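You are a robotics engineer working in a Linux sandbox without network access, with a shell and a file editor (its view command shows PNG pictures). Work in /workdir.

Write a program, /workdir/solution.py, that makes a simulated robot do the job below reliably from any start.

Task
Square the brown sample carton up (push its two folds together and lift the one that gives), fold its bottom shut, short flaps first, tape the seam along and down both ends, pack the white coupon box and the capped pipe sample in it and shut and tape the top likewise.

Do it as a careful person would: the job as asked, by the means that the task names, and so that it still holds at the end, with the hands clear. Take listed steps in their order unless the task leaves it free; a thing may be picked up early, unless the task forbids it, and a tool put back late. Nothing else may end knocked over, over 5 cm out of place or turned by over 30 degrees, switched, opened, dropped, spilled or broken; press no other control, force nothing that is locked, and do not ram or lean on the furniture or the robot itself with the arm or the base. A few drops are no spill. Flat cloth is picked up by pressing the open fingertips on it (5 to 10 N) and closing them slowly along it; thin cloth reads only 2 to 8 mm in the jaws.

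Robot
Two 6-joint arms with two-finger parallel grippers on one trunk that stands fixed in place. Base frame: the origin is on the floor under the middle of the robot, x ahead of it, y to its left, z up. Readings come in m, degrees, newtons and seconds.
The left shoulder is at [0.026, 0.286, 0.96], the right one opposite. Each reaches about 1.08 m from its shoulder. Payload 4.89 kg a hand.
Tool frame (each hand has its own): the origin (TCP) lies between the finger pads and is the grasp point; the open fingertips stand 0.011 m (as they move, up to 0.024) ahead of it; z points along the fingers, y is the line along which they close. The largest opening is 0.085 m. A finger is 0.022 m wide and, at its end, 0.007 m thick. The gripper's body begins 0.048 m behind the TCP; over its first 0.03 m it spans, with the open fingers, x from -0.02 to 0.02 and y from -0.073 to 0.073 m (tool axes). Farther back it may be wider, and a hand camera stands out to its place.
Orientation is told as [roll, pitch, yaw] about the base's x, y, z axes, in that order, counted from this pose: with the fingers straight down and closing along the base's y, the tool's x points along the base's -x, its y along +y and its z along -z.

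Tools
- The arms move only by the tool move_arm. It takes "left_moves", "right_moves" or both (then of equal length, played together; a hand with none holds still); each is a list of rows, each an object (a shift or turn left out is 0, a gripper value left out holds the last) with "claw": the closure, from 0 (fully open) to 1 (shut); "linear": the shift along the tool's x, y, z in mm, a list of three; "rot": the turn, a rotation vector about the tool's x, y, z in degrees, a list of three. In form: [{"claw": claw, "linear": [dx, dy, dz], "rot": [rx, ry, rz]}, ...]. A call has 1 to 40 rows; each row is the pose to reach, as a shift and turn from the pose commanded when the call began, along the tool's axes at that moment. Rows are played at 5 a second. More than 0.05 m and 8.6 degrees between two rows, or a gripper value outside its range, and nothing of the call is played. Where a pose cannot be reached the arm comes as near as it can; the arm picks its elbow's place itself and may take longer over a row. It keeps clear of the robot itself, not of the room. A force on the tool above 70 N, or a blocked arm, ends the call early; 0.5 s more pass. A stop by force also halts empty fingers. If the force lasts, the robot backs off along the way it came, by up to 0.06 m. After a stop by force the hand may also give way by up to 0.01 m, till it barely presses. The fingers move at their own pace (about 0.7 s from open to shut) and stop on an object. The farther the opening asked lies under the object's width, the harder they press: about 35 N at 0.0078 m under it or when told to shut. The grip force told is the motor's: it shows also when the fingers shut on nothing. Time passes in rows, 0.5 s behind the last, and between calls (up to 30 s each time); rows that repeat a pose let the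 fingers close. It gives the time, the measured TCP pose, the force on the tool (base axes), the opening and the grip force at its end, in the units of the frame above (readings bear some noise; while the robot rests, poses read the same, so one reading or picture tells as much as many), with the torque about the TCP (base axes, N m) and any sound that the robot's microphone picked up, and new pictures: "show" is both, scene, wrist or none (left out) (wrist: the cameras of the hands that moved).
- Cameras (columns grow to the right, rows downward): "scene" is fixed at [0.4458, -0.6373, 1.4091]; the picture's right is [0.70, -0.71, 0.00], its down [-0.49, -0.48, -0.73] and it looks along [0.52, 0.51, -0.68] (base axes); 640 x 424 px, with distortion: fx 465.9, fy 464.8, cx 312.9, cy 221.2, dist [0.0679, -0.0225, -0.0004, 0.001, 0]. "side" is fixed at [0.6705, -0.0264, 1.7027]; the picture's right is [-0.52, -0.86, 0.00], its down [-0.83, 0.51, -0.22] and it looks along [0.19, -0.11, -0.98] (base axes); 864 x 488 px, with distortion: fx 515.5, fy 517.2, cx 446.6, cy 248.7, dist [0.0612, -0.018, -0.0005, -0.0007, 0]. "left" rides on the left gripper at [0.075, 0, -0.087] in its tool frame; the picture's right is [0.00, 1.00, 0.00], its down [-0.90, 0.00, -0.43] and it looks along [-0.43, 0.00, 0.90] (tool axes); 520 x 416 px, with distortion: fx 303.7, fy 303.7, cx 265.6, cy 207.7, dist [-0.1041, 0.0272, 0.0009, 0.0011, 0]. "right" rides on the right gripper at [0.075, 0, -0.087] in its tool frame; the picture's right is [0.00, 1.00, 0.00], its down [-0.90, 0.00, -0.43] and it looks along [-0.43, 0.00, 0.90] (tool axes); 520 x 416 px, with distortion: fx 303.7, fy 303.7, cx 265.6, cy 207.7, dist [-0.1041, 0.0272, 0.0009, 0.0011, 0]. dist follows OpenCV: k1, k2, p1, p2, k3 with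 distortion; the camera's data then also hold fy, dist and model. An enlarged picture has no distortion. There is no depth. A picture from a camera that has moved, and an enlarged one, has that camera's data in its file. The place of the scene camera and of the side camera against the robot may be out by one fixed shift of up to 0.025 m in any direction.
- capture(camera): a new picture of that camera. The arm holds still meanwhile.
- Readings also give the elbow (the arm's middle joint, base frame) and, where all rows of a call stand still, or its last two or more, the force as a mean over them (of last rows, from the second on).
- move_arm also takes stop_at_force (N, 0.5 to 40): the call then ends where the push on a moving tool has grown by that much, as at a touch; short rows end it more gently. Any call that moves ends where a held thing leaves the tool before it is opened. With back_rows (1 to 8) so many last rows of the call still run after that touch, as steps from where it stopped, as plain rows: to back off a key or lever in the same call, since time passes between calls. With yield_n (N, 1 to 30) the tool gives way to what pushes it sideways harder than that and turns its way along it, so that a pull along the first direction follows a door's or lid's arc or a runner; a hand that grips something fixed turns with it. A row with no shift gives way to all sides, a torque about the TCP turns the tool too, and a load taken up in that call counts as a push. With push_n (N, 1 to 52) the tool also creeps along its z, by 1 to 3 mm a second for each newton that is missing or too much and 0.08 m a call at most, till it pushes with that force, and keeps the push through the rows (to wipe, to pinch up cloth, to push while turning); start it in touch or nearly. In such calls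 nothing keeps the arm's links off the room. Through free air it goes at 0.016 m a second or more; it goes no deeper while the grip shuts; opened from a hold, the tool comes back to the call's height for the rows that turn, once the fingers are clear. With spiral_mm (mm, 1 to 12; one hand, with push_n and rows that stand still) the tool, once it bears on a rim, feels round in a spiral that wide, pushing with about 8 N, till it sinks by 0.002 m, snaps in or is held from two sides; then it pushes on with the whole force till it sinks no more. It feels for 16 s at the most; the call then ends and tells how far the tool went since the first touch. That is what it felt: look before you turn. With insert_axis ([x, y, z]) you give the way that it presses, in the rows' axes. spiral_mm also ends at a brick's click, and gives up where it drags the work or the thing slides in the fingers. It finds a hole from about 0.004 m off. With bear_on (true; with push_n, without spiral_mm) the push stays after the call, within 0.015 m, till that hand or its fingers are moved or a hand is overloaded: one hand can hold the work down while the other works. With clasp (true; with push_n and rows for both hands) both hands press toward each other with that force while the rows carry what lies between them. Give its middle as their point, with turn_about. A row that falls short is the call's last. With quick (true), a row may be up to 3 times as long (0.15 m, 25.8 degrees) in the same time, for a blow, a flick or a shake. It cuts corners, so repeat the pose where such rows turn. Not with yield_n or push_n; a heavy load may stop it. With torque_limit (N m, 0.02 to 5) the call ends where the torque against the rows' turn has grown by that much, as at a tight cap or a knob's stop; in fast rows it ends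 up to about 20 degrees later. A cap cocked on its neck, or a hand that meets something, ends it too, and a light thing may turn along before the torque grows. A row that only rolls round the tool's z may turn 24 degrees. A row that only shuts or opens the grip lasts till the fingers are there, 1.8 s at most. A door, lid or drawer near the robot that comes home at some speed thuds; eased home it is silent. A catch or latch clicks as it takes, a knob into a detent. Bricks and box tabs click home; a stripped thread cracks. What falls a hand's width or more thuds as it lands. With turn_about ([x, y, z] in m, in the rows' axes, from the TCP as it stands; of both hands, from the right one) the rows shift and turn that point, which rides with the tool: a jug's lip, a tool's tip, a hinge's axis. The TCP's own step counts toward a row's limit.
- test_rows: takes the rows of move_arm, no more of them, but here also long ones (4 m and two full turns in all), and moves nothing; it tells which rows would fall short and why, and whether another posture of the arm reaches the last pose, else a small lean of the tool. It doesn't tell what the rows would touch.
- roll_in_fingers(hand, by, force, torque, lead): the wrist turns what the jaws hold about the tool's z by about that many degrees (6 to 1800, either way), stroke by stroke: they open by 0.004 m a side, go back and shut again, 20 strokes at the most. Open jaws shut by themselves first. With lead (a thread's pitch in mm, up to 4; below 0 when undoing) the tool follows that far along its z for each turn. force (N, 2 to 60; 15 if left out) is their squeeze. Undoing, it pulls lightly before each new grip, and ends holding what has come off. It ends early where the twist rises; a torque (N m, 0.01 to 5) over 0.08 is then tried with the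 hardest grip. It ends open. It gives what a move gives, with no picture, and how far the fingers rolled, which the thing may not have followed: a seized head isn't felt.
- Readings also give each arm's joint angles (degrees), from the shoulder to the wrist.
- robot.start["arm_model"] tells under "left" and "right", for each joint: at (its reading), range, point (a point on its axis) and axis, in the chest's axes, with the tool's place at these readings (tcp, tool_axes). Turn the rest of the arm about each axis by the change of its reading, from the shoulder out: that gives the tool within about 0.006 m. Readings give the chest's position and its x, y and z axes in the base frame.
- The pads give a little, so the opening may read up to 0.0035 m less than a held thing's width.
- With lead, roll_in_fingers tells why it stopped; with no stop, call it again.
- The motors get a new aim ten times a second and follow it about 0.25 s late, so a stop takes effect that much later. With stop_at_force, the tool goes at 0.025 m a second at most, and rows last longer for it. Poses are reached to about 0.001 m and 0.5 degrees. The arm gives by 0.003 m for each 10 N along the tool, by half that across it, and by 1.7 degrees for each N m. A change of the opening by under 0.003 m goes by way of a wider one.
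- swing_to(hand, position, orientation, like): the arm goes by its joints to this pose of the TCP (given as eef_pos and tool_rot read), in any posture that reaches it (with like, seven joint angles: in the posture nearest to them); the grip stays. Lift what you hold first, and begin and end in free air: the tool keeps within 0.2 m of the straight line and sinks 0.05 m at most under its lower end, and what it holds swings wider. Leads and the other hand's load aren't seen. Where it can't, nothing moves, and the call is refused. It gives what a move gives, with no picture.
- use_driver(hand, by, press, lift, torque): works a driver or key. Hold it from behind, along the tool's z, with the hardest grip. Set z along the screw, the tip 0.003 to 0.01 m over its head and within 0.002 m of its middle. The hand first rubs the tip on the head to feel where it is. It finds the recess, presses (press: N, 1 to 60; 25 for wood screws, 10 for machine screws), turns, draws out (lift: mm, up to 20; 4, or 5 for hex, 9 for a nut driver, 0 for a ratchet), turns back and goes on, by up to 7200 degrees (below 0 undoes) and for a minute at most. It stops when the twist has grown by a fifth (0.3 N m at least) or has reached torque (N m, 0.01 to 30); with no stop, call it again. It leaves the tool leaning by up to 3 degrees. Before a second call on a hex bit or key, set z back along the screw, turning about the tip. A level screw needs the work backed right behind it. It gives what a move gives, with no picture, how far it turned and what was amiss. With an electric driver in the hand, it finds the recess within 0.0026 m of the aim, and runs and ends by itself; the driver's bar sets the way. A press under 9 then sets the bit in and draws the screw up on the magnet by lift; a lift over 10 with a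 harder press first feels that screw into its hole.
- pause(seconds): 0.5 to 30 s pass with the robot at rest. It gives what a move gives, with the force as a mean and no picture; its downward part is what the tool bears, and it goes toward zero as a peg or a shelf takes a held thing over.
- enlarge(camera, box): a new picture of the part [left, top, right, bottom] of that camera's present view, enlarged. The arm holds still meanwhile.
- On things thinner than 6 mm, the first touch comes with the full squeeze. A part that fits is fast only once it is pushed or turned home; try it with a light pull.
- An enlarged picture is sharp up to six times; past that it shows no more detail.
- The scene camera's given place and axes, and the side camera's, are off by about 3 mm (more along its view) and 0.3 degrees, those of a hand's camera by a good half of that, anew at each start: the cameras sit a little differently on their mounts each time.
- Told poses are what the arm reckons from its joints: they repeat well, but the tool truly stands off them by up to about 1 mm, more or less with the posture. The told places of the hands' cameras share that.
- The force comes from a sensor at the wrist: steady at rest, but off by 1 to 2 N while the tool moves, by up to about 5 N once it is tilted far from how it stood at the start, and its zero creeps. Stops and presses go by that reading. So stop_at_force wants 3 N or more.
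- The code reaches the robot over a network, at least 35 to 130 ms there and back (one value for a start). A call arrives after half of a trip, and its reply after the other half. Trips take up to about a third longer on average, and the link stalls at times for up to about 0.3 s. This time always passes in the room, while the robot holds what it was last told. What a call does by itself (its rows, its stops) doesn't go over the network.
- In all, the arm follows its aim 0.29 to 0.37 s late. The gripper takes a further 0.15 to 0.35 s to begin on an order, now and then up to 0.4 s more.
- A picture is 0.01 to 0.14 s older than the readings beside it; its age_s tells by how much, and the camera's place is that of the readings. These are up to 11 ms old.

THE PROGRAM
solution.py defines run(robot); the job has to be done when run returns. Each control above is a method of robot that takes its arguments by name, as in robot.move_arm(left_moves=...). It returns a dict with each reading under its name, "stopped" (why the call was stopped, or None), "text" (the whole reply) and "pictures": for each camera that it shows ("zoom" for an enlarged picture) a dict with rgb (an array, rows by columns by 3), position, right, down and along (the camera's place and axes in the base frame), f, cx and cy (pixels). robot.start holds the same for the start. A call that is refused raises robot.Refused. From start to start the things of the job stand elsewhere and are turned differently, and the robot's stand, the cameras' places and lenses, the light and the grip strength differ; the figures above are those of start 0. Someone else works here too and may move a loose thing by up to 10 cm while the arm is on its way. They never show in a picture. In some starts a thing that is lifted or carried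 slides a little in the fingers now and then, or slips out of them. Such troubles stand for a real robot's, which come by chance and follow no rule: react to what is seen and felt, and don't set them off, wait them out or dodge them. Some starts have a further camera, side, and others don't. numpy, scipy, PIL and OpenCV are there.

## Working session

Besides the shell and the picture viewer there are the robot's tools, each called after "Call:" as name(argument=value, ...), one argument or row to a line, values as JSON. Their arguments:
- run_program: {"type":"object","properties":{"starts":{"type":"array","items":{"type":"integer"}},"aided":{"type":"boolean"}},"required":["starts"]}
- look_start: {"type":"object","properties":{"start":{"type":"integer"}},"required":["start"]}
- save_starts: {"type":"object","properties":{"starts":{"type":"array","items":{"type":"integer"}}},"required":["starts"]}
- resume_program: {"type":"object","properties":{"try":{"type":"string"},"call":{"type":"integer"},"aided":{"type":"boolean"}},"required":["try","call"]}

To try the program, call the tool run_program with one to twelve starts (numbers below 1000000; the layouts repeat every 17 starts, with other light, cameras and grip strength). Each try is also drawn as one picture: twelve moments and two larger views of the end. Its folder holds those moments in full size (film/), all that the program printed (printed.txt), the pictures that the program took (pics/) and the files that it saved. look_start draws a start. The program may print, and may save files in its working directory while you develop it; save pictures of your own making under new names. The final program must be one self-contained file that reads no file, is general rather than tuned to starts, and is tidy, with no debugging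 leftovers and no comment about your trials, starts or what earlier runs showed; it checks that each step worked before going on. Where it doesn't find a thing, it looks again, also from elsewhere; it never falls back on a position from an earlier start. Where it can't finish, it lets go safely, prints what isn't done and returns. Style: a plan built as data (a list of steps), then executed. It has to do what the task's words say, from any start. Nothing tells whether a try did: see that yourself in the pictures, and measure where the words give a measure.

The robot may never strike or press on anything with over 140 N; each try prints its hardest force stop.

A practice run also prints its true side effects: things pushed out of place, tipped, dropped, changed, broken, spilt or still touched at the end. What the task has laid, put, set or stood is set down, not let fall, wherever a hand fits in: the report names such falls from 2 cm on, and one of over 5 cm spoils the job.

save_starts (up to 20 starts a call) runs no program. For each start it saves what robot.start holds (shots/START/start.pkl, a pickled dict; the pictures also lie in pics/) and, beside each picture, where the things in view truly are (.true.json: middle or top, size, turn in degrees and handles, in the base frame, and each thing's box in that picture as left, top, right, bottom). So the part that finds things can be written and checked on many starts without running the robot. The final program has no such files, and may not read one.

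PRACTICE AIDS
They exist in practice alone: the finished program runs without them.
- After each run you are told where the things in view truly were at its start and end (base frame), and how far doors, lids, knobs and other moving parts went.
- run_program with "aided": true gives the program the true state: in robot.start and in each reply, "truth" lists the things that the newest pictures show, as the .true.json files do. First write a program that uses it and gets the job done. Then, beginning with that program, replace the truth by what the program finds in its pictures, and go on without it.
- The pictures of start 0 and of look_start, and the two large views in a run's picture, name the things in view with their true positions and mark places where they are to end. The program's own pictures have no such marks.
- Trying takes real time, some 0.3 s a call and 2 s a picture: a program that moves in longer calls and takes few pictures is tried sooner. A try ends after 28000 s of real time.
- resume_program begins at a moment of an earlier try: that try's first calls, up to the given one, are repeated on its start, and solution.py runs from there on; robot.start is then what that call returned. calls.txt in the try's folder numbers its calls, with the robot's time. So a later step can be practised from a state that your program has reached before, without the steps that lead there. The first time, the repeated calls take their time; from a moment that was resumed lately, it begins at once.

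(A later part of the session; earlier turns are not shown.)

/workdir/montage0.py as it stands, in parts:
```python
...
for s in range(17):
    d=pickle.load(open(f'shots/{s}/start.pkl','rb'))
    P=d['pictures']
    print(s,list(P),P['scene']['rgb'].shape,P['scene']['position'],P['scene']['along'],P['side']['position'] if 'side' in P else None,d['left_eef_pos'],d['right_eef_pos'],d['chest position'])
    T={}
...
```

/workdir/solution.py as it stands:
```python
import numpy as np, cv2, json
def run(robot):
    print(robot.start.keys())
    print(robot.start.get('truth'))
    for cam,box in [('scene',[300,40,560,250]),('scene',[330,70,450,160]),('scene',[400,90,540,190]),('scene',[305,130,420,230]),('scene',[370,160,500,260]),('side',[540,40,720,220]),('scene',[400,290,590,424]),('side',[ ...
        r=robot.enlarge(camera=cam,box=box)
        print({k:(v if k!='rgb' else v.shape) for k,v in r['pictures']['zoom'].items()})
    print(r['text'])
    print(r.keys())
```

Call:
run_program(
  starts=[0],
  aided=true,
)

```text
start 0: the program ran to its end; ended at 1 s after 10 calls; force stops 0; side effects: none; picture: runs/002_start0/film.png
truly, at the start (base frame, m): brown sample carton middle [0.806, -0.149, 0.742], turned -80.0 degrees; white coupon box middle [0.887, 0.082, 0.756], turned -154.0 degrees; brown sample carton inside top [0.763, -0.156, 0.818], turned -80.0 degrees; capped pipe sample middle [0.86, 0.173, 0.762], turned 8.0 degrees; brown sample carton front bottom flap middle [0.719, -0.163, 0.742], turned to 0.0 degrees (shut 90.0, open 0.0); brown sample carton back bottom flap middle [0.744, -0.311, 0.751], turned to 0.0 degrees (shut 90.0, open 0.0); brown sample carton left bottom flap middle [0.717, -0.128, 0.748], turned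 to 0.0 degrees (shut 90.0, open 0.0); brown sample carton right bottom flap middle [0.754, -0.345, 0.744], turned to -0.0 degrees (shut 90.0, open 0.0); brown sample carton left wall middle [0.801, -0.114, 0.748], turned to 2.0 degrees (shut 90.0, open 0.0); brown sample carton back wall middle [0.832, -0.296, 0.751], turned to 178.0 degrees (shut 90.0, open 0.0); brown sample carton right wall middle [0.838, -0.331, 0.744], turned to 2.0 degrees (shut 90.0, open 0.0); brown sample carton left top flap middle [0.884, -0.1, 0.748], turned to 0.0 degrees (shut 90.0, open 0.0); brown sample carton front top flap middle [0.894, -0.134, 0.742], turned to 0.0 degrees (shut 90.0, open 0.0); brown sample carton back top flap middle [0.919, -0.281, 0.751], turned to 0.0 degrees (shut 90.0, open 0.0)
truly, at the end (base frame, m): brown sample carton middle [0.806, -0.149, 0.742], turned -80.0 degrees; white coupon box middle [0.887, 0.082, 0.756], turned -154.0 degrees; brown sample carton inside top [0.763, -0.156, 0.818], turned -80.0 degrees; capped pipe sample middle [0.86, 0.173, 0.762], turned 8.0 degrees; brown sample carton front bottom flap middle [0.719, -0.163, 0.742], turned to 0.0 degrees (shut 90.0, open 0.0); brown sample carton back bottom flap middle [0.744, -0.311, 0.751], turned to 0.0 degrees (shut 90.0, open 0.0); brown sample carton left bottom flap middle [0.717, -0.128, 0.748], turned to 0.0 degrees (shut 90.0, open 0.0); brown sample carton right bottom flap middle [0.754, -0.345, 0.744], turned to -0.0 degrees (shut 90.0, open 0.0); brown sample carton left wall middle [0.801, -0.114, 0.748], turned to 2.0 degrees (shut 90.0, open 0.0); brown sample carton back wall middle [0.832, -0.296, 0.751], turned to 178.0 degrees (shut 90.0, open 0.0); brown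 sample carton right wall middle [0.838, -0.331, 0.744], turned to 2.0 degrees (shut 90.0, open 0.0); brown sample carton left top flap middle [0.884, -0.1, 0.748], turned to 0.0 degrees (shut 90.0, open 0.0); brown sample carton front top flap middle [0.894, -0.134, 0.742], turned to 0.0 degrees (shut 90.0, open 0.0); brown sample carton back top flap middle [0.919, -0.281, 0.751], turned to 0.0 degrees (shut 90.0, open 0.0)
truly, parts that move: brown sample carton front bottom flap turns from 90 (shut) to 0 (open) degrees: 0 at the start, 0 to 0 on the way, 0 at the end; brown sample carton back bottom flap turns from 90 (shut) to 0 (open) degrees: 0 at the start, 0 to 0 on the way, 0 at the end; brown sample carton left bottom flap turns from 90 (shut) to 0 (open) degrees: 0 at the start, 0 to 0 on the way, 0 at the end; brown sample carton right bottom flap turns from 90 (shut) to 0 (open) degrees: -0 at the start, -0 to -0 on the way, -0 at the end; brown sample carton left wall turns from 90 (shut) to 0 (open) degrees: 2 at the start, 2 to 2 on the way, 2 at the end; brown sample carton back wall turns from 90 (shut) to 0 (open) degrees: 178 at the start, 178 to 178 on the way, 178 at the end; brown sample carton right wall turns from 90 (shut) to 0 (open) degrees: 2 at the start, 2 to 2 on the way, 2 at the end; brown sample carton left top flap turns from 90 (shut) to 0 (open) degrees: 0 at the start, 0 to 0 on the way, 0 at the end
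 3)}
{'position': array([ 0.4458, -0.6373,  1.4091]), 'right': array([ 0.6991, -0.715 ,  0.    ]), 'down': array([-0.4886, -0.4778, -0.73  ]), 'along': array([ 0.522 ,  0.5104, -0.6834]), 'f': 2197.8, 'cx': -41.0, 'cy': 709.4, 'age_s': 0.065, 'rgb': (422, 640, 3)}
{'position': array([ 0.4458, -0.6373,  1.4091]), 'right': array([ 0.6991, -0.715 ,  0.    ]), 'down': array([-0.4886, -0.4778, -0.73  ]), 'along': array([ 0.522 ,  0.5104, -0.6834]), 'f': 1973.7, 'cx': -336.3, 'cy': 552.6, 'age_s': 0.068, 'rgb': (422, 640, 3)}
{'position': array([ 0.4458, -0.6373,  1.4091]), 'right': array([ 0.6991, -0.715 ,  0.    ]), 'down': array([-0.4886, -0.4778, -0.73  ]), 'along': array([ 0.522 ,  0.5104, -0.6834]), 'f': 1968.7, 'cx': 111.3, 'cy': 384.9, 'age_s': 0.082, 'rgb': (422, 640, 3)}
{'position': array([ 0.4458, -0.6373,  1.4091]), 'right': array([ 0.6991, -0.715 ,  0.    ]), 'down': array([-0.4886, -0.4778, -0.73  ]), 'along': array([ 0.522 ,  0.5104, -0.6834]), 'f': 1967.1, 'cx': -190.8, 'cy': 258.3, 'age_s': 0.095, 'rgb': (422, 640, 3)}
{'position': array([ 0.6705, -0.0264,  1.7027]), 'right': array([-0.518 , -0.8554,  0.    ]), 'down': array([-0.8344,  0.5053, -0.2201]), 'along': array([ 0.1883, -0.114 , -0.9755]), 'f': 1412.2, 'cx': -63.8, 'cy': 563.3, 'age_s': 0.043, 'rgb': (486, 864, 3)}
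{'position': array([ 0.4458, -0.6373,  1.4091]), 'right': array([ 0.6991, -0.715 ,  0.    ]), 'down': array([-0.4886, -0.4778, -0.73  ]), 'along': array([ 0.522 ,  0.5104, -0.6834]), 'f': 1479.9, 'cx': -246.4, 'cy': -214.6, 'age_s': 0.046, 'rgb': (422, 640, 3)}
{'position': array([ 0.6705, -0.0264,  1.7027]), 'right': array([-0.518 , -0.8554,  0.    ]), 'down': array([-0.8344,  0.5053, -0.2201]), 'along': array([ 0.1883, -0.114 , -0.9755]), 'f': 3184.2, 'cx': -566.2, 'cy': 1238.6, 'age_s': 0.07, 'rgb': (486, 864, 3)}
{'position': array([ 0.4458, -0.6373,  1.4091]), 'right': array([ 0.6991, -0.715 ,  0.    ]), 'down': array([-0.4886, -0.4778, -0.73  ]), 'along': array([ 0.522 ,  0.5104, -0.6834]), 'f': 2830.3, 'cx': -1003.0, 'cy': -470.1, 'age_s': 0.082, 'rgb': (422, 640, 3)}
{'position': array([ 0.6705, -0.0264,  1.7027]), 'right': array([-0.518 , -0.8554,  0.    ]), 'down': array([-0.8344,  0.5053, -0.2201]), 'along': array([ 0.1883, -0.114 , -0.9755]), 'f': 1010.2, 'cx': 328.3, 'cy': 230.8, 'age_s': 0.097, 'rgb': (486, 864, 3)}
1.96 times; it has an f, cx and cy of its own
dict_keys(['stopped', 'text', '1.96 times; it has an f, cx and cy of its own', 'truth', 'pictures'])
```

```bash
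cd /workdir && ls runs runs/002_start0 runs/002_start0/*/; cat runs/002_start0/calls.txt; cat > mont.py <<'E'
import sys,cv2,numpy as np
def mont(files,out,cols=2,w=None):
    ims=[cv2.imread(f) for f in files]
    if w: ims=[cv2.resize(i,(w,int(i.shape[0]*w/i.shape[1])),interpolation=cv2.INTER_AREA) for i in ims]
    H=max(i.shape[0] for i in ims);W=max(i.shape[1] for i in ims)
    rows=(len(ims)+cols-1)//cols
    M=np.zeros((rows*H,cols*W,3),np.uint8)
    for k,(i,f) in enumerate(zip(ims,files)):
        cv2.putText(i,f.split('/')[-1][:-4],(4,14),0,0.5,(0,255,255),1)
        M[k//cols*H:k//cols*H+i.shape[0],k%cols*W:k%cols*W+i.shape[1]]=i
    cv2.imwrite(out,M)
if __name__=='__main__':
    mont(sys.argv[4:],sys.argv[1],int(sys.argv[2]),int(sys.argv[3]))
E
python3 mont.py v/a.png 2 0 $(ls runs/002_start0/pics/*zoom*.png | head -5 | tail -4)
```

```text
runs:
002_start0

runs/002_start0:
calls.txt
film
film.png
pics
printed.txt
solution.py

runs/002_start0/film/:
00_0s.png
01_0s.png
02_0s.png
03_0s.png
04_0s.png
05_0s.png
06_1s.png
07_1s.png
08_1s.png
09_1s.png
10_1s.png
11_1s.png

runs/002_start0/pics/:
000_left.json
000_left.png
000_right.json
000_right.png
000_scene.json
000_scene.png
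000_side.json
000_side.png
001_zoom.json
001_zoom.png
002_zoom.json
002_zoom.png
003_zoom.json
003_zoom.png
004_zoom.json
004_zoom.png
005_zoom.json
005_zoom.png
006_zoom.json
006_zoom.png
007_zoom.json
007_zoom.png
008_zoom.json
008_zoom.png
009_zoom.json
009_zoom.png
010_zoom.json
010_zoom.png
1 0.1 s enlarge
2 0.1 s enlarge
3 0.2 s enlarge
4 0.3 s enlarge
5 0.4 s enlarge
6 0.5 s enlarge
7 0.5 s enlarge
8 0.6 s enlarge
9 0.7 s enlarge
10 0.8 s enlarge
```

View /workdir/v/a.png

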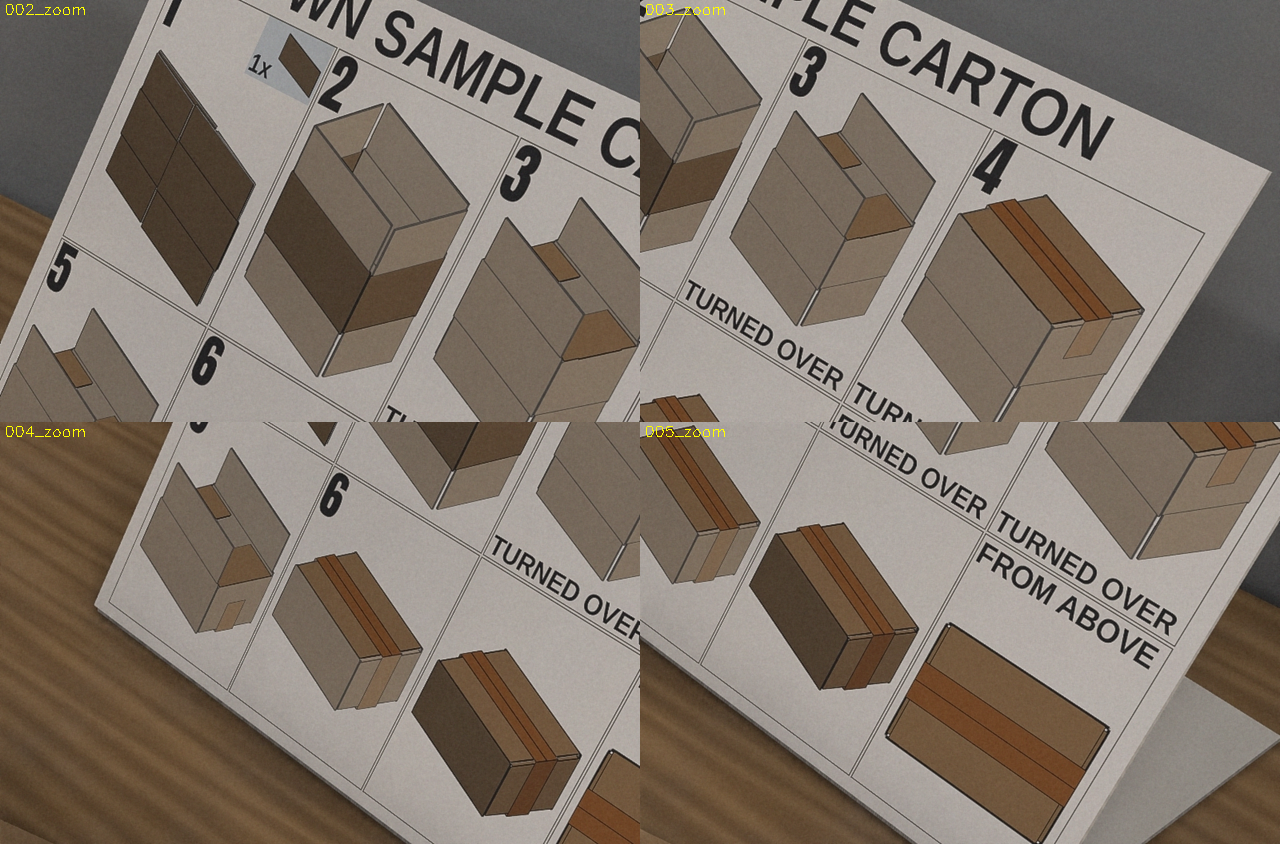

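```bash
cd /workdir && python3 mont.py v/a.png 2 0 $(ls runs/002_start0/pics/*zoom*.png | head -9 | tail -4)
```

```text
(no output)
```

View /workdir/v/a.png

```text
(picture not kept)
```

View /workdir/runs/002_start0/pics/010_zoom.png

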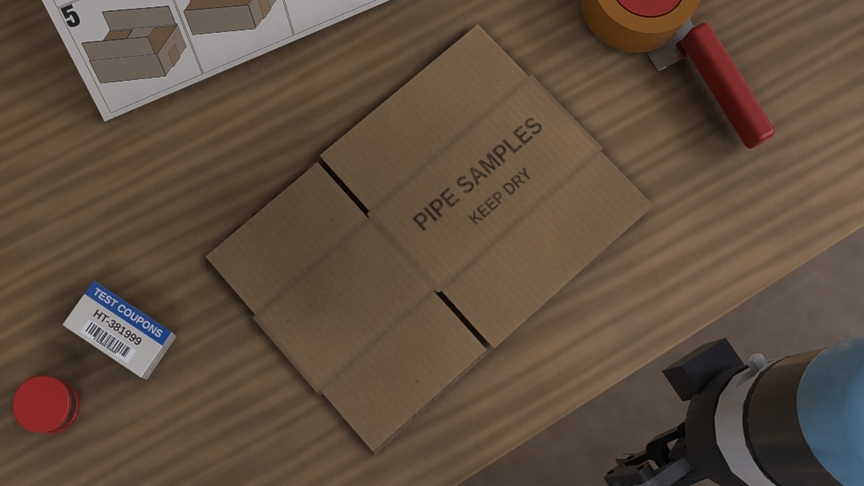

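```bash
cd /workdir && cat > geo.py <<'E'
import numpy as np,cv2,json,pickle
def project(p,P):
    P=np.asarray(P,float)-np.asarray(p['position'])
    z=P@np.asarray(p['along']);x=P@np.asarray(p['right'])/z;y=P@np.asarray(p['down'])/z
    if p.get('dist') is not None:
        k1,k2,p1,p2,k3=p['dist'];r2=x*x+y*y;bad=r2>1.6
        s=1+k1*r2+k2*r2*r2+k3*r2**3
        x,y=x*s+2*p1*x*y+p2*(r2+2*x*x),y*s+p1*(r2+2*y*y)+2*p2*x*y
        x=np.where(bad,99,x)
    x=np.where(z<=0,99,x)
    return np.stack([p['f']*x+p['cx'],p.get('fy',p['f'])*y+p['cy']],-1)
def ortho(p,x0,x1,y0,y1,z,res):
    xs=np.arange(x1,x0,-res);ys=np.arange(y1,y0,-res)
    X,Y=np.meshgrid(xs,ys,indexing='ij')
    uv=project(p,np.stack([X,Y,X*0+z],-1)).astype(np.float32)
    return cv2.remap(p['rgb'],uv[...,0],uv[...,1],cv2.INTER_LINEAR)
def load(path):
    p=json.load(open(path[:-4]+'.json'));p['rgb']=cv2.imread(path)[...,::-1].copy();return p
def ray(p,uv):
    uv=np.asarray(uv,float).reshape(-1,1,2)
    K=np.array([[p['f'],0,p['cx']],[0,p.get('fy',p['f']),p['cy']],[0,0,1]])
    n=cv2.undistortPoints(uv,K,np.array(p.get('dist',[0]*5),float)).reshape(-1,2)
    return n[:,:1]*np.array(p['right'])+n[:,1:]*np.array(p['down'])+np.array(p['along'])
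def onz(p,uv,z):
    d=ray(p,uv);o=np.array(p['position']);return o+d*((z-o[2])/d[:,2:])
E
cat > top.py <<'E'
from geo import *
ims=[]
for s in range(17):
    d=pickle.load(open(f'shots/{s}/start.pkl','rb'))
    o=ortho(d['pictures']['side'],0.45,1.25,-0.75,0.55,0.74,0.003)
    for x in (0.6,0.8,1.0): cv2.line(o,(0,int((1.25-x)/.003)),(500,int((1.25-x)/.003)),(0,255,0),1)
    for y in (-0.4,0,0.4): cv2.line(o,(int((.55-y)/.003),0),(int((.55-y)/.003),500),(0,255,0),1)
    cv2.putText(o,str(s),(5,20),0,0.7,(255,255,0),2)
    ims.append(o)
ims+= [ims[0]*0]*3
cv2.imwrite('v/a.png',np.vstack([np.hstack(ims[4*i:4*i+4]) for i in range(5)])[...,::-1])
p=load('runs/002_start0/pics/006_zoom.png')
print(onz(p,[(383,215),(307,215),(459,217),(380,63),(357,90),(374,93)],0.793))
print(onz(p,[(443,283),(466,272),(524,440),(560,422)],0.783))
p=load('runs/002_start0/pics/008_zoom.png')
print(onz(p,[(435,592),(397,592),(473,594),(383,655),(422,663)],0.793))
p=load('runs/002_start0/pics/009_zoom.png')
print(onz(p,[(1288-864,672-486),(1172-864,633-486),(1190-864,681-486)],0.793))
p=load('runs/002_start0/pics/007_zoom.png')
print(onz(p,[(1134-864,173)],0.793))
E
python3 top.py
```

```text
[[ 0.89782802 -0.52929596  0.793     ]
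 [ 0.92535662 -0.48383656  0.793     ]
 [ 0.8690653  -0.57386343  0.793     ]
 [ 0.9959713  -0.59585301  0.793     ]
 [ 0.98686952 -0.56939463  0.793     ]
 [ 0.97863078 -0.57841372  0.793     ]]
[[ 0.83633528 -0.54089744  0.783     ]
 [ 0.8347255  -0.55951353  0.783     ]
 [ 0.71430248 -0.52089176  0.783     ]
 [ 0.71195278 -0.54959261  0.783     ]]
[[ 0.8609457  -0.50096012  0.793     ]
 [ 0.86698731 -0.49098331  0.793     ]
 [ 0.85436458 -0.51055484  0.793     ]
 [ 0.85222852 -0.47543608  0.793     ]
 [ 0.84391498 -0.48412214  0.793     ]]
[[ 0.99584763 -0.6090132   0.793     ]
 [ 0.98638605 -0.58243337  0.793     ]
 [ 0.97579052 -0.59234416  0.793     ]]
[[ 0.89521702 -0.54166104  0.793     ]]
```

View /workdir/v/a.png

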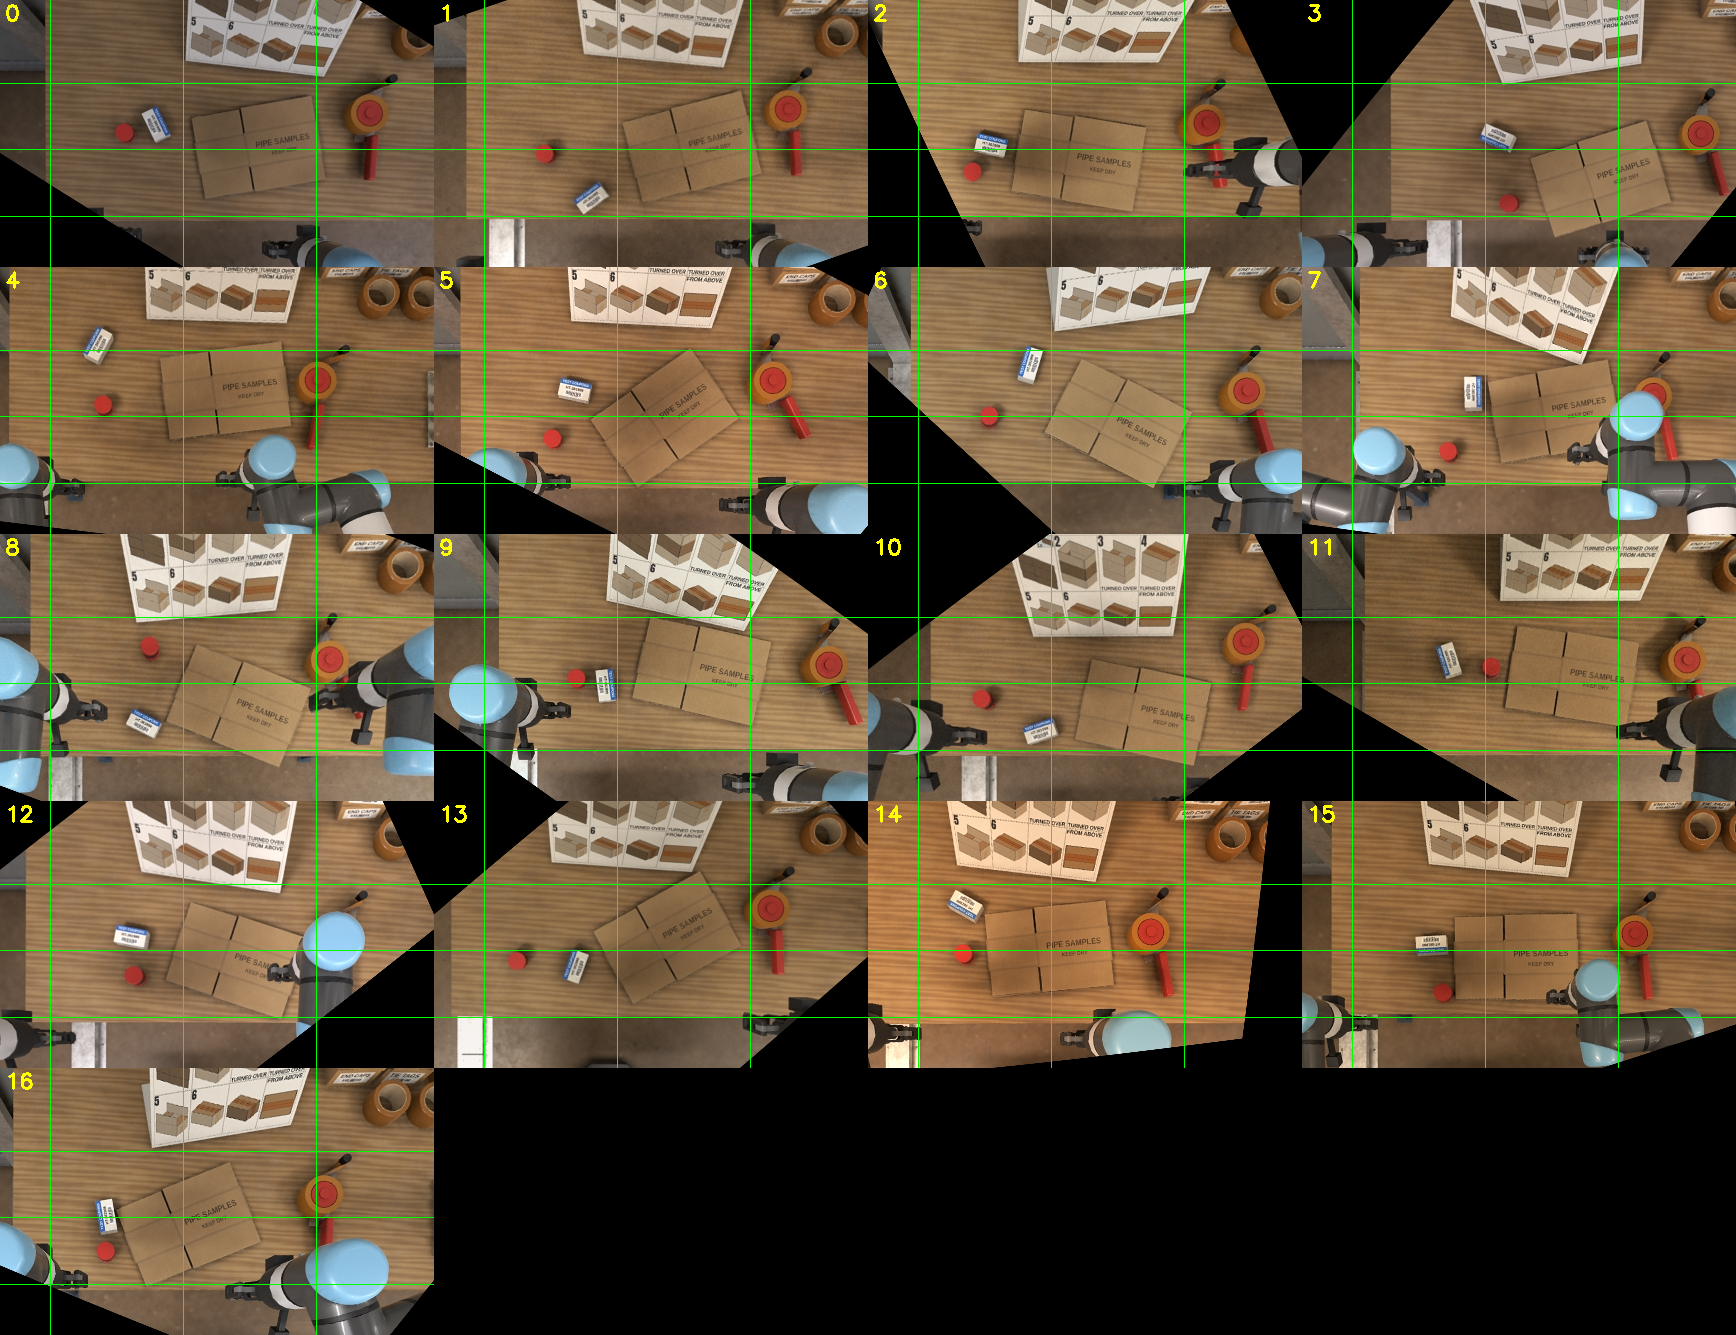

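```bash
cd /workdir && mkdir -p src exp && cat > src/core.py <<'E'
import numpy as np
import cv2
from scipy.spatial.transform import Rotation

LEFT, RIGHT = "left", "right"
HANDS = (LEFT, RIGHT)
X, Y, Z = np.eye(3)
FINGERS_DOWN = np.diag([-1.0, 1.0, -1.0])


def unit(v):
    v = np.asarray(v, float)
    return v / np.linalg.norm(v)


def rot(axis, degrees):
    return Rotation.from_rotvec(unit(axis) * np.radians(degrees)).as_matrix()


def pose(position=(0, 0, 0), axes=np.eye(3)):
    T = np.eye(4)
    T[:3, :3], T[:3, 3] = axes, position
    return T


def inverse(T):
    return pose(-T[:3, :3].T @ T[:3, 3], T[:3, :3].T)


def apply(T, points):
    return np.asarray(points, float) @ T[:3, :3].T + T[:3, 3]


def shifted(T, by):
    return pose(by) @ T


def turned(T, point, axis, degrees):
    return pose(point, rot(axis, degrees)) @ pose(-np.asarray(point, float)) @ T


def turn_between(A, B):
    return np.degrees(Rotation.from_matrix(A[:3, :3].T @ B[:3, :3]).as_rotvec())


def blend(A, B, t):
    turn = Rotation.from_rotvec(np.radians(turn_between(A, B)) * t).as_matrix()
    return pose(A[:3, 3] + t * (B[:3, 3] - A[:3, 3]), A[:3, :3] @ turn)


def aim(along, camera_side):
    """Tool axes with the fingers along a direction and the hand camera toward another."""
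    z = unit(along)
    y = unit(np.cross(z, camera_side))
    return np.column_stack([np.cross(y, z), y, z])


def wrap(degrees, period=360.0):
    return (degrees + period / 2) % period - period / 2


class Arms:
    def __init__(self, robot):
        self.robot = robot
        self.reading = robot.start
        self.told = {h: self.measured(h) for h in HANDS}

    def measured(self, hand):
        turn = Rotation.from_euler("xyz", self.reading[hand + "_tool_rot"], degrees=True)
        return pose(self.reading[hand + "_eef_pos"], turn.as_matrix() @ FINGERS_DOWN)

    def force(self, hand):
        return np.array(self.reading[hand + "_wrist_force"], float)

    def opening(self, hand):
        return self.reading[hand + "_opening"]

    def resync(self, hand):
        self.told[hand] = self.measured(hand)

    def go(self, left=None, right=None, speed=0.2, spin=40.0, claw=None, hold=0, **options):
        """Moves one or both hands through lists of poses. Returns why it stopped, if it did."""
        claw = claw or {}
        ways = {h: list(np.reshape(w, (-1, 4, 4))) for h, w in ((LEFT, left), (RIGHT, right)) if w is not None}
        for h in claw:
            ways.setdefault(h, [self.told[h]])
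        count = max(len(w) for w in ways.values())
        ways = {h: [self.told[h]] + w + [w[-1]] * (count - len(w)) for h, w in ways.items()}
        rows = []
        for k in range(count):
            need = max(max(np.linalg.norm(w[k + 1][:3, 3] - w[k][:3, 3]) / speed,
                           np.linalg.norm(turn_between(w[k], w[k + 1])) / spin) for w in ways.values())
            n = max(1, int(np.ceil(need * 5 - 1e-6)))
            rows += [{h: blend(w[k], w[k + 1], (i + 1) / n) for h, w in ways.items()} for i in range(n)]
        rows += [rows[-1]] * hold
        while rows:
            n = 1
            while n < min(40, len(rows)) and all(
                    np.linalg.norm(turn_between(self.told[h], T)) < 170 for h, T in rows[n].items()):
                n += 1
            part, rows = rows[:n], rows[n:]
            moves = {h + "_moves": [self._row(h, row[h], claw.get(h)) for row in part] for h in ways}
            self.reading = self.robot.move_arm(**moves, **options)
            self.told.update(part[-1])
            if self.reading["stopped"]:
                for h in ways:
                    self.resync(h)
                return self.reading["stopped"]
        return None

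    def _row(self, hand, T, claw):
        row = {"linear": [float(v) for v in (inverse(self.told[hand]) @ T)[:3, 3] * 1000],
               "rot": [float(v) for v in turn_between(self.told[hand], T)]}
        if claw is not None:
            row["claw"] = float(claw)
        return row
E
cat > src/dbg.py <<'E'

np.set_printoptions(precision=4, suppress=True, linewidth=200)
class Dbg:
    def __init__(s, robot):
        s.r=robot; s.start=robot.start; s.Refused=robot.Refused; s.n=0; s.truth={}; s.last=robot.start; s.upd(robot.start); s.log=open('log.txt','w')
    def upd(s,r):
        s.fresh={t['name'].replace('brown sample carton ',''):t for t in (r.get('truth') or [])} if not isinstance(r.get('truth'),dict) else {t['name'].replace('brown sample carton ',''):t for t in r['truth']['things']}
        s.truth.update(s.fresh)
    def p(s,*a):
        print(*a,file=s.log,flush=True)
    def state(s):
        o=[]
        for n,t in s.fresh.items():
            if 'now' in t: o.append(''.join(w[0] for w in n.split())+'=%d'%t['now'])
        o.sort()
        c=s.fresh.get('brown sample carton')
        if c: o.append('C%s y%s t%s'%(c['centre'],c['yaw'],c['tilt']))
        return ' '.join(o)
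    def __getattr__(s,name):
        f=getattr(s.r,name)
        def g(**k):
            r=f(**k); s.n+=1; s.upd(r)
            line='#%d %s'%(s.n,name if name!='move_arm' else '')
            if 'left_eef_pos' in r:
                s.last=r
                for h in ('left','right'):
                    if h+'_moves' in k or name!='move_arm' or np.linalg.norm(r[h+'_wrist_force'])>4:
                        line+=' %s%s F%s o%.1f'%(h[0].upper(),[round(v*1000) for v in r[h+'_eef_pos']],r[h+'_wrist_force'],r[h+'_opening']*1000)
                line=line.replace(', ',',')
                extra=[l for l in r['text'].split('\n') if not l.startswith(('left_','right_','time_s','chest'))]
                if extra: line+=' | '+' '.join(extra)[:300]
            if name not in('capture','enlarge'): s.p(line,s.state())
            return r
        return g
    def snap(s,tag,at=None,size=0.25,cams=('scene','side')):
        for c in cams:
            if c in('left','right') or at is None: im=s.capture(camera=c)['pictures'][c]['rgb']
            else:
                if not hasattr(s,'cam_'+c) or not isinstance(s.__dict__.get('cam_'+c),dict):
                    s.__dict__['cam_'+c]=s.start.get('pictures',{}).get(c) or s.capture(camera=c)['pictures'][c]
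                p=s.__dict__['cam_'+c]; d=np.asarray(at)-p['position']; z=d@p['along']
                u=p['cx']+p['f']*(d@p['right'])/z; v=p['cy']+p['f']*(d@p['down'])/z; r=p['f']*size/z*0.75
                H,W=p['rgb'].shape[:2]
                im=s.enlarge(camera=c,box=[int(max(0,u-r)),int(max(0,v-r)),int(min(W,u+r)),int(min(H,v+r))])['pictures']['zoom']['rgb']
            cv2.imwrite('s%03d_%s_%s.png'%(s.n,tag,c),im[...,::-1])
        s.p('  snap',tag,'#%d'%s.n,s.state())
E
sed -i "s/if not hasattr(s,'cam_'+c) or not isinstance/if not isinstance/" src/dbg.py
cat > mk.sh <<'E'
#!/bin/bash
cd /workdir; cat src/core.py src/dbg.py "$@" > solution.py; python3 -m py_compile solution.py
E
chmod +x mk.sh
cat > exp/e1.py <<'E'
def run(robot):
    R=Dbg(robot); A=Arms(R)
    c=R.truth['brown sample carton']; yaw=c['yaw']+90
    C=pose(c['centre'],rot(Z,yaw)); C[2,3]=0.74   # x: tube axis (to top), y: left
    mid=C@pose([0,-0.075,0.05],FINGERS_DOWN)
    A.go(right=[shifted(mid,[0,0,0.1]),mid])
    A.go(right=shifted(mid,[0,0,-0.04]),speed=0.02,stop_at_force=4)
    R.p(A.reading['text'])
    A.go(right=shifted(A.told[RIGHT],[0,0,-0.002]),hold=2)
    G=pose([0.74,0.0,0.74])
    A.go(right=G@inverse(C)@A.told[RIGHT],speed=0.05,spin=15)
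    A.go(right=shifted(A.told[RIGHT],[0,0,0.08]))
    R.snap('drag',[0.74,-0.07,0.75])
    c=R.truth['brown sample carton']; yaw=c['yaw']+90
    C=pose(c['centre'],rot(Z,yaw)); C[2,3]=0.74
    # feel the table with shut fingers
    RL=aim([0,0,-1],[0,1,0]); RR=aim([0,0,-1],[0,-1,0])
    A.go(left=[C@pose([-0.1,0.135,0.2],RL),C@pose([0,0.135,0.05],RL)],right=[C@pose([0,-0.285,0.15],RR),C@pose([0,-0.285,0.05],RR)],claw={LEFT:0.4,RIGHT:1})
    A.go(right=C@pose([0,-0.285,0.0],RR),speed=0.01,stop_at_force=4)
    A.go(right=C@pose([0,-0.285,0.05],RR),claw={RIGHT:0.4},hold=3)
    A.go(right=C@pose([0,-0.285,0.0],RR),speed=0.01,stop_at_force=4)
    A.go(left=C@pose([0,0.135,0.0],RL),speed=0.01,stop_at_force=4)
    zl=A.told[LEFT][2,3]-0.74+0.002; zr=A.told[RIGHT][2,3]-0.74+0.002
    A.go(left=[C@pose([0,0.135,zl],RL),C@pose([0,0.123,zl],RL)],right=C@pose([0,-0.285,zr],RR),speed=0.03)
    A.go(right=C@pose([0,-0.26,zr],RR),speed=0.01,stop_at_force=5)
    R.snap('touch',[0.74,-0.07,0.75])
    y0=(inverse(C)@A.told[RIGHT])[1,3]+0.002
    def arc(a): return C@pose([0,y0+0.15*(1-np.cos(np.radians(a))),zr+0.15*(np.sin(np.radians(a))-0.035)],RR)
    for a0,a1 in((2,8),(8,20),(20,40),(40,60)):
        A.go(right=[arc(a) for a in np.linspace(a0,a1,7)[1:]],speed=0.05)
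        R.snap('a%d'%a1,[0.74,-0.07,0.78],cams=('scene',))
    A.go(right=shifted(A.told[RIGHT],[0,-0.08,0]),speed=0.03)
    R.snap('rel',[0.74,-0.07,0.78])
    R.pause(seconds=10)
    R.snap('rel',[0.74,-0.07,0.78],cams=('scene','right'))
E
./mk.sh exp/e1.py
```

```text
(no output)
```

Call:
run_program(
  starts=[4],
  aided=true,
)

```text
start 4: the program ran to its end; ended at 58 s after 30 calls; force stops 1, the hardest at 74 N; side effects: none; picture: runs/003_start4/film.png
truly, at the start (base frame, m): brown sample carton middle [0.857, -0.057, 0.742], turned -83.0 degrees; white coupon box middle [0.998, 0.248, 0.756], turned -28.0 degrees; brown sample carton inside top [0.813, -0.062, 0.818], turned -83.0 degrees; capped pipe sample middle [0.815, 0.23, 0.762], turned -21.0 degrees; brown sample carton front bottom flap middle [0.769, -0.067, 0.742], turned to 0.0 degrees (shut 90.0, open 0.0); brown sample carton left bottom flap middle [0.768, -0.032, 0.748], turned to 0.0 degrees (shut 90.0, open 0.0); brown sample carton back bottom flap middle [0.787, -0.216, 0.751], turned to 0.0 degrees (shut 90.0, open 0.0); brown sample carton right bottom flap middle [0.795, -0.25, 0.744], turned to -0.0 degrees (shut 90.0, open 0.0); brown sample carton left wall middle [0.853, -0.022, 0.748], turned to 2.0 degrees (shut 90.0, open 0.0); brown sample carton back wall middle [0.875, -0.205, 0.751], turned to 178.0 degrees (shut 90.0, open 0.0)
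truly, at the end (base frame, m): white coupon box middle [0.998, 0.248, 0.756], turned -28.0 degrees; brown sample carton inside top [0.73, 0.014, 0.818], turned -96.0 degrees; capped pipe sample middle [0.815, 0.23, 0.762], turned -21.0 degrees; brown sample carton left wall middle [0.779, 0.044, 0.748], turned to 2.0 degrees (shut 90.0, open 0.0); brown sample carton left top flap middle [0.863, 0.035, 0.748], turned to 0.1 degrees (shut 90.0, open 0.0); brown sample carton left bottom flap middle [0.694, 0.054, 0.748], turned to 0.2 degrees (shut 90.0, open 0.0); brown sample carton front top flap middle [0.863, -0.001, 0.742], turned to 0.0 degrees (shut 90.0, open 0.0); brown sample carton front bottom flap middle [0.686, 0.019, 0.742], turned to 0.0 degrees (shut 90.0, open 0.0); red tape gun middle [0.844, -0.395, 0.769], turned -12.0 degrees; brown sample carton right wall middle [0.754, -0.175, 0.744], turned to 2.0 degrees (shut 90.0, open 0.0); brown sample carton right top flap middle [0.838, -0.184, 0.744], turned to 0.0 degrees (shut 90.0, open 0.0); brown sample carton right bottom flap middle [0.67, -0.165, 0.744], turned to 0.0 degrees (shut 90.0, open 0.0); brown sample carton back wall middle [0.758, -0.14, 0.751], turned to 178.0 degrees (shut 90.0, open 0.0); brown sample carton back top flap middle [0.846, -0.149, 0.751], turned to 0.4 degrees (shut 90.0, open 0.0); brown sample carton back bottom flap middle [0.67, -0.13, 0.751], turned to 0.4 degrees (shut 90.0, open 0.0)
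truly, parts that move: brown sample carton front bottom flap turns from 90 (shut) to 0 (open) degrees: 0 at the start, 0 to 0.1 on the way, 0 at the end; brown sample carton left bottom flap turns from 90 (shut) to 0 (open) degrees: 0 at the start, 0 to 0.2 on the way, 0.2 at the end; brown sample carton back bottom flap turns from 90 (shut) to 0 (open) degrees: 0 at the start, 0 to 0.4 on the way, 0.4 at the end; brown sample carton right bottom flap turns from 90 (shut) to 0 (open) degrees: -0 at the start, -0 to -0 on the way, 0 at the end; brown sample carton left wall turns from 90 (shut) to 0 (open) degrees: 2 at the start, 2 to 2 on the way, 2 at the end; brown sample carton back wall turns from 90 (shut) to 0 (open) degrees: 178 at the start, 178 to 178 on the way, 178 at the end; brown sample carton back top flap turns from 90 (shut) to 0 (open) degrees: 0 at the start, 0 to 0.4 on the way, 0.4 at the end; brown sample carton front top flap turns from 90 (shut) to 0 (open) degrees: 0 at the start, 0 to 0 on the way, 0 at the end
```

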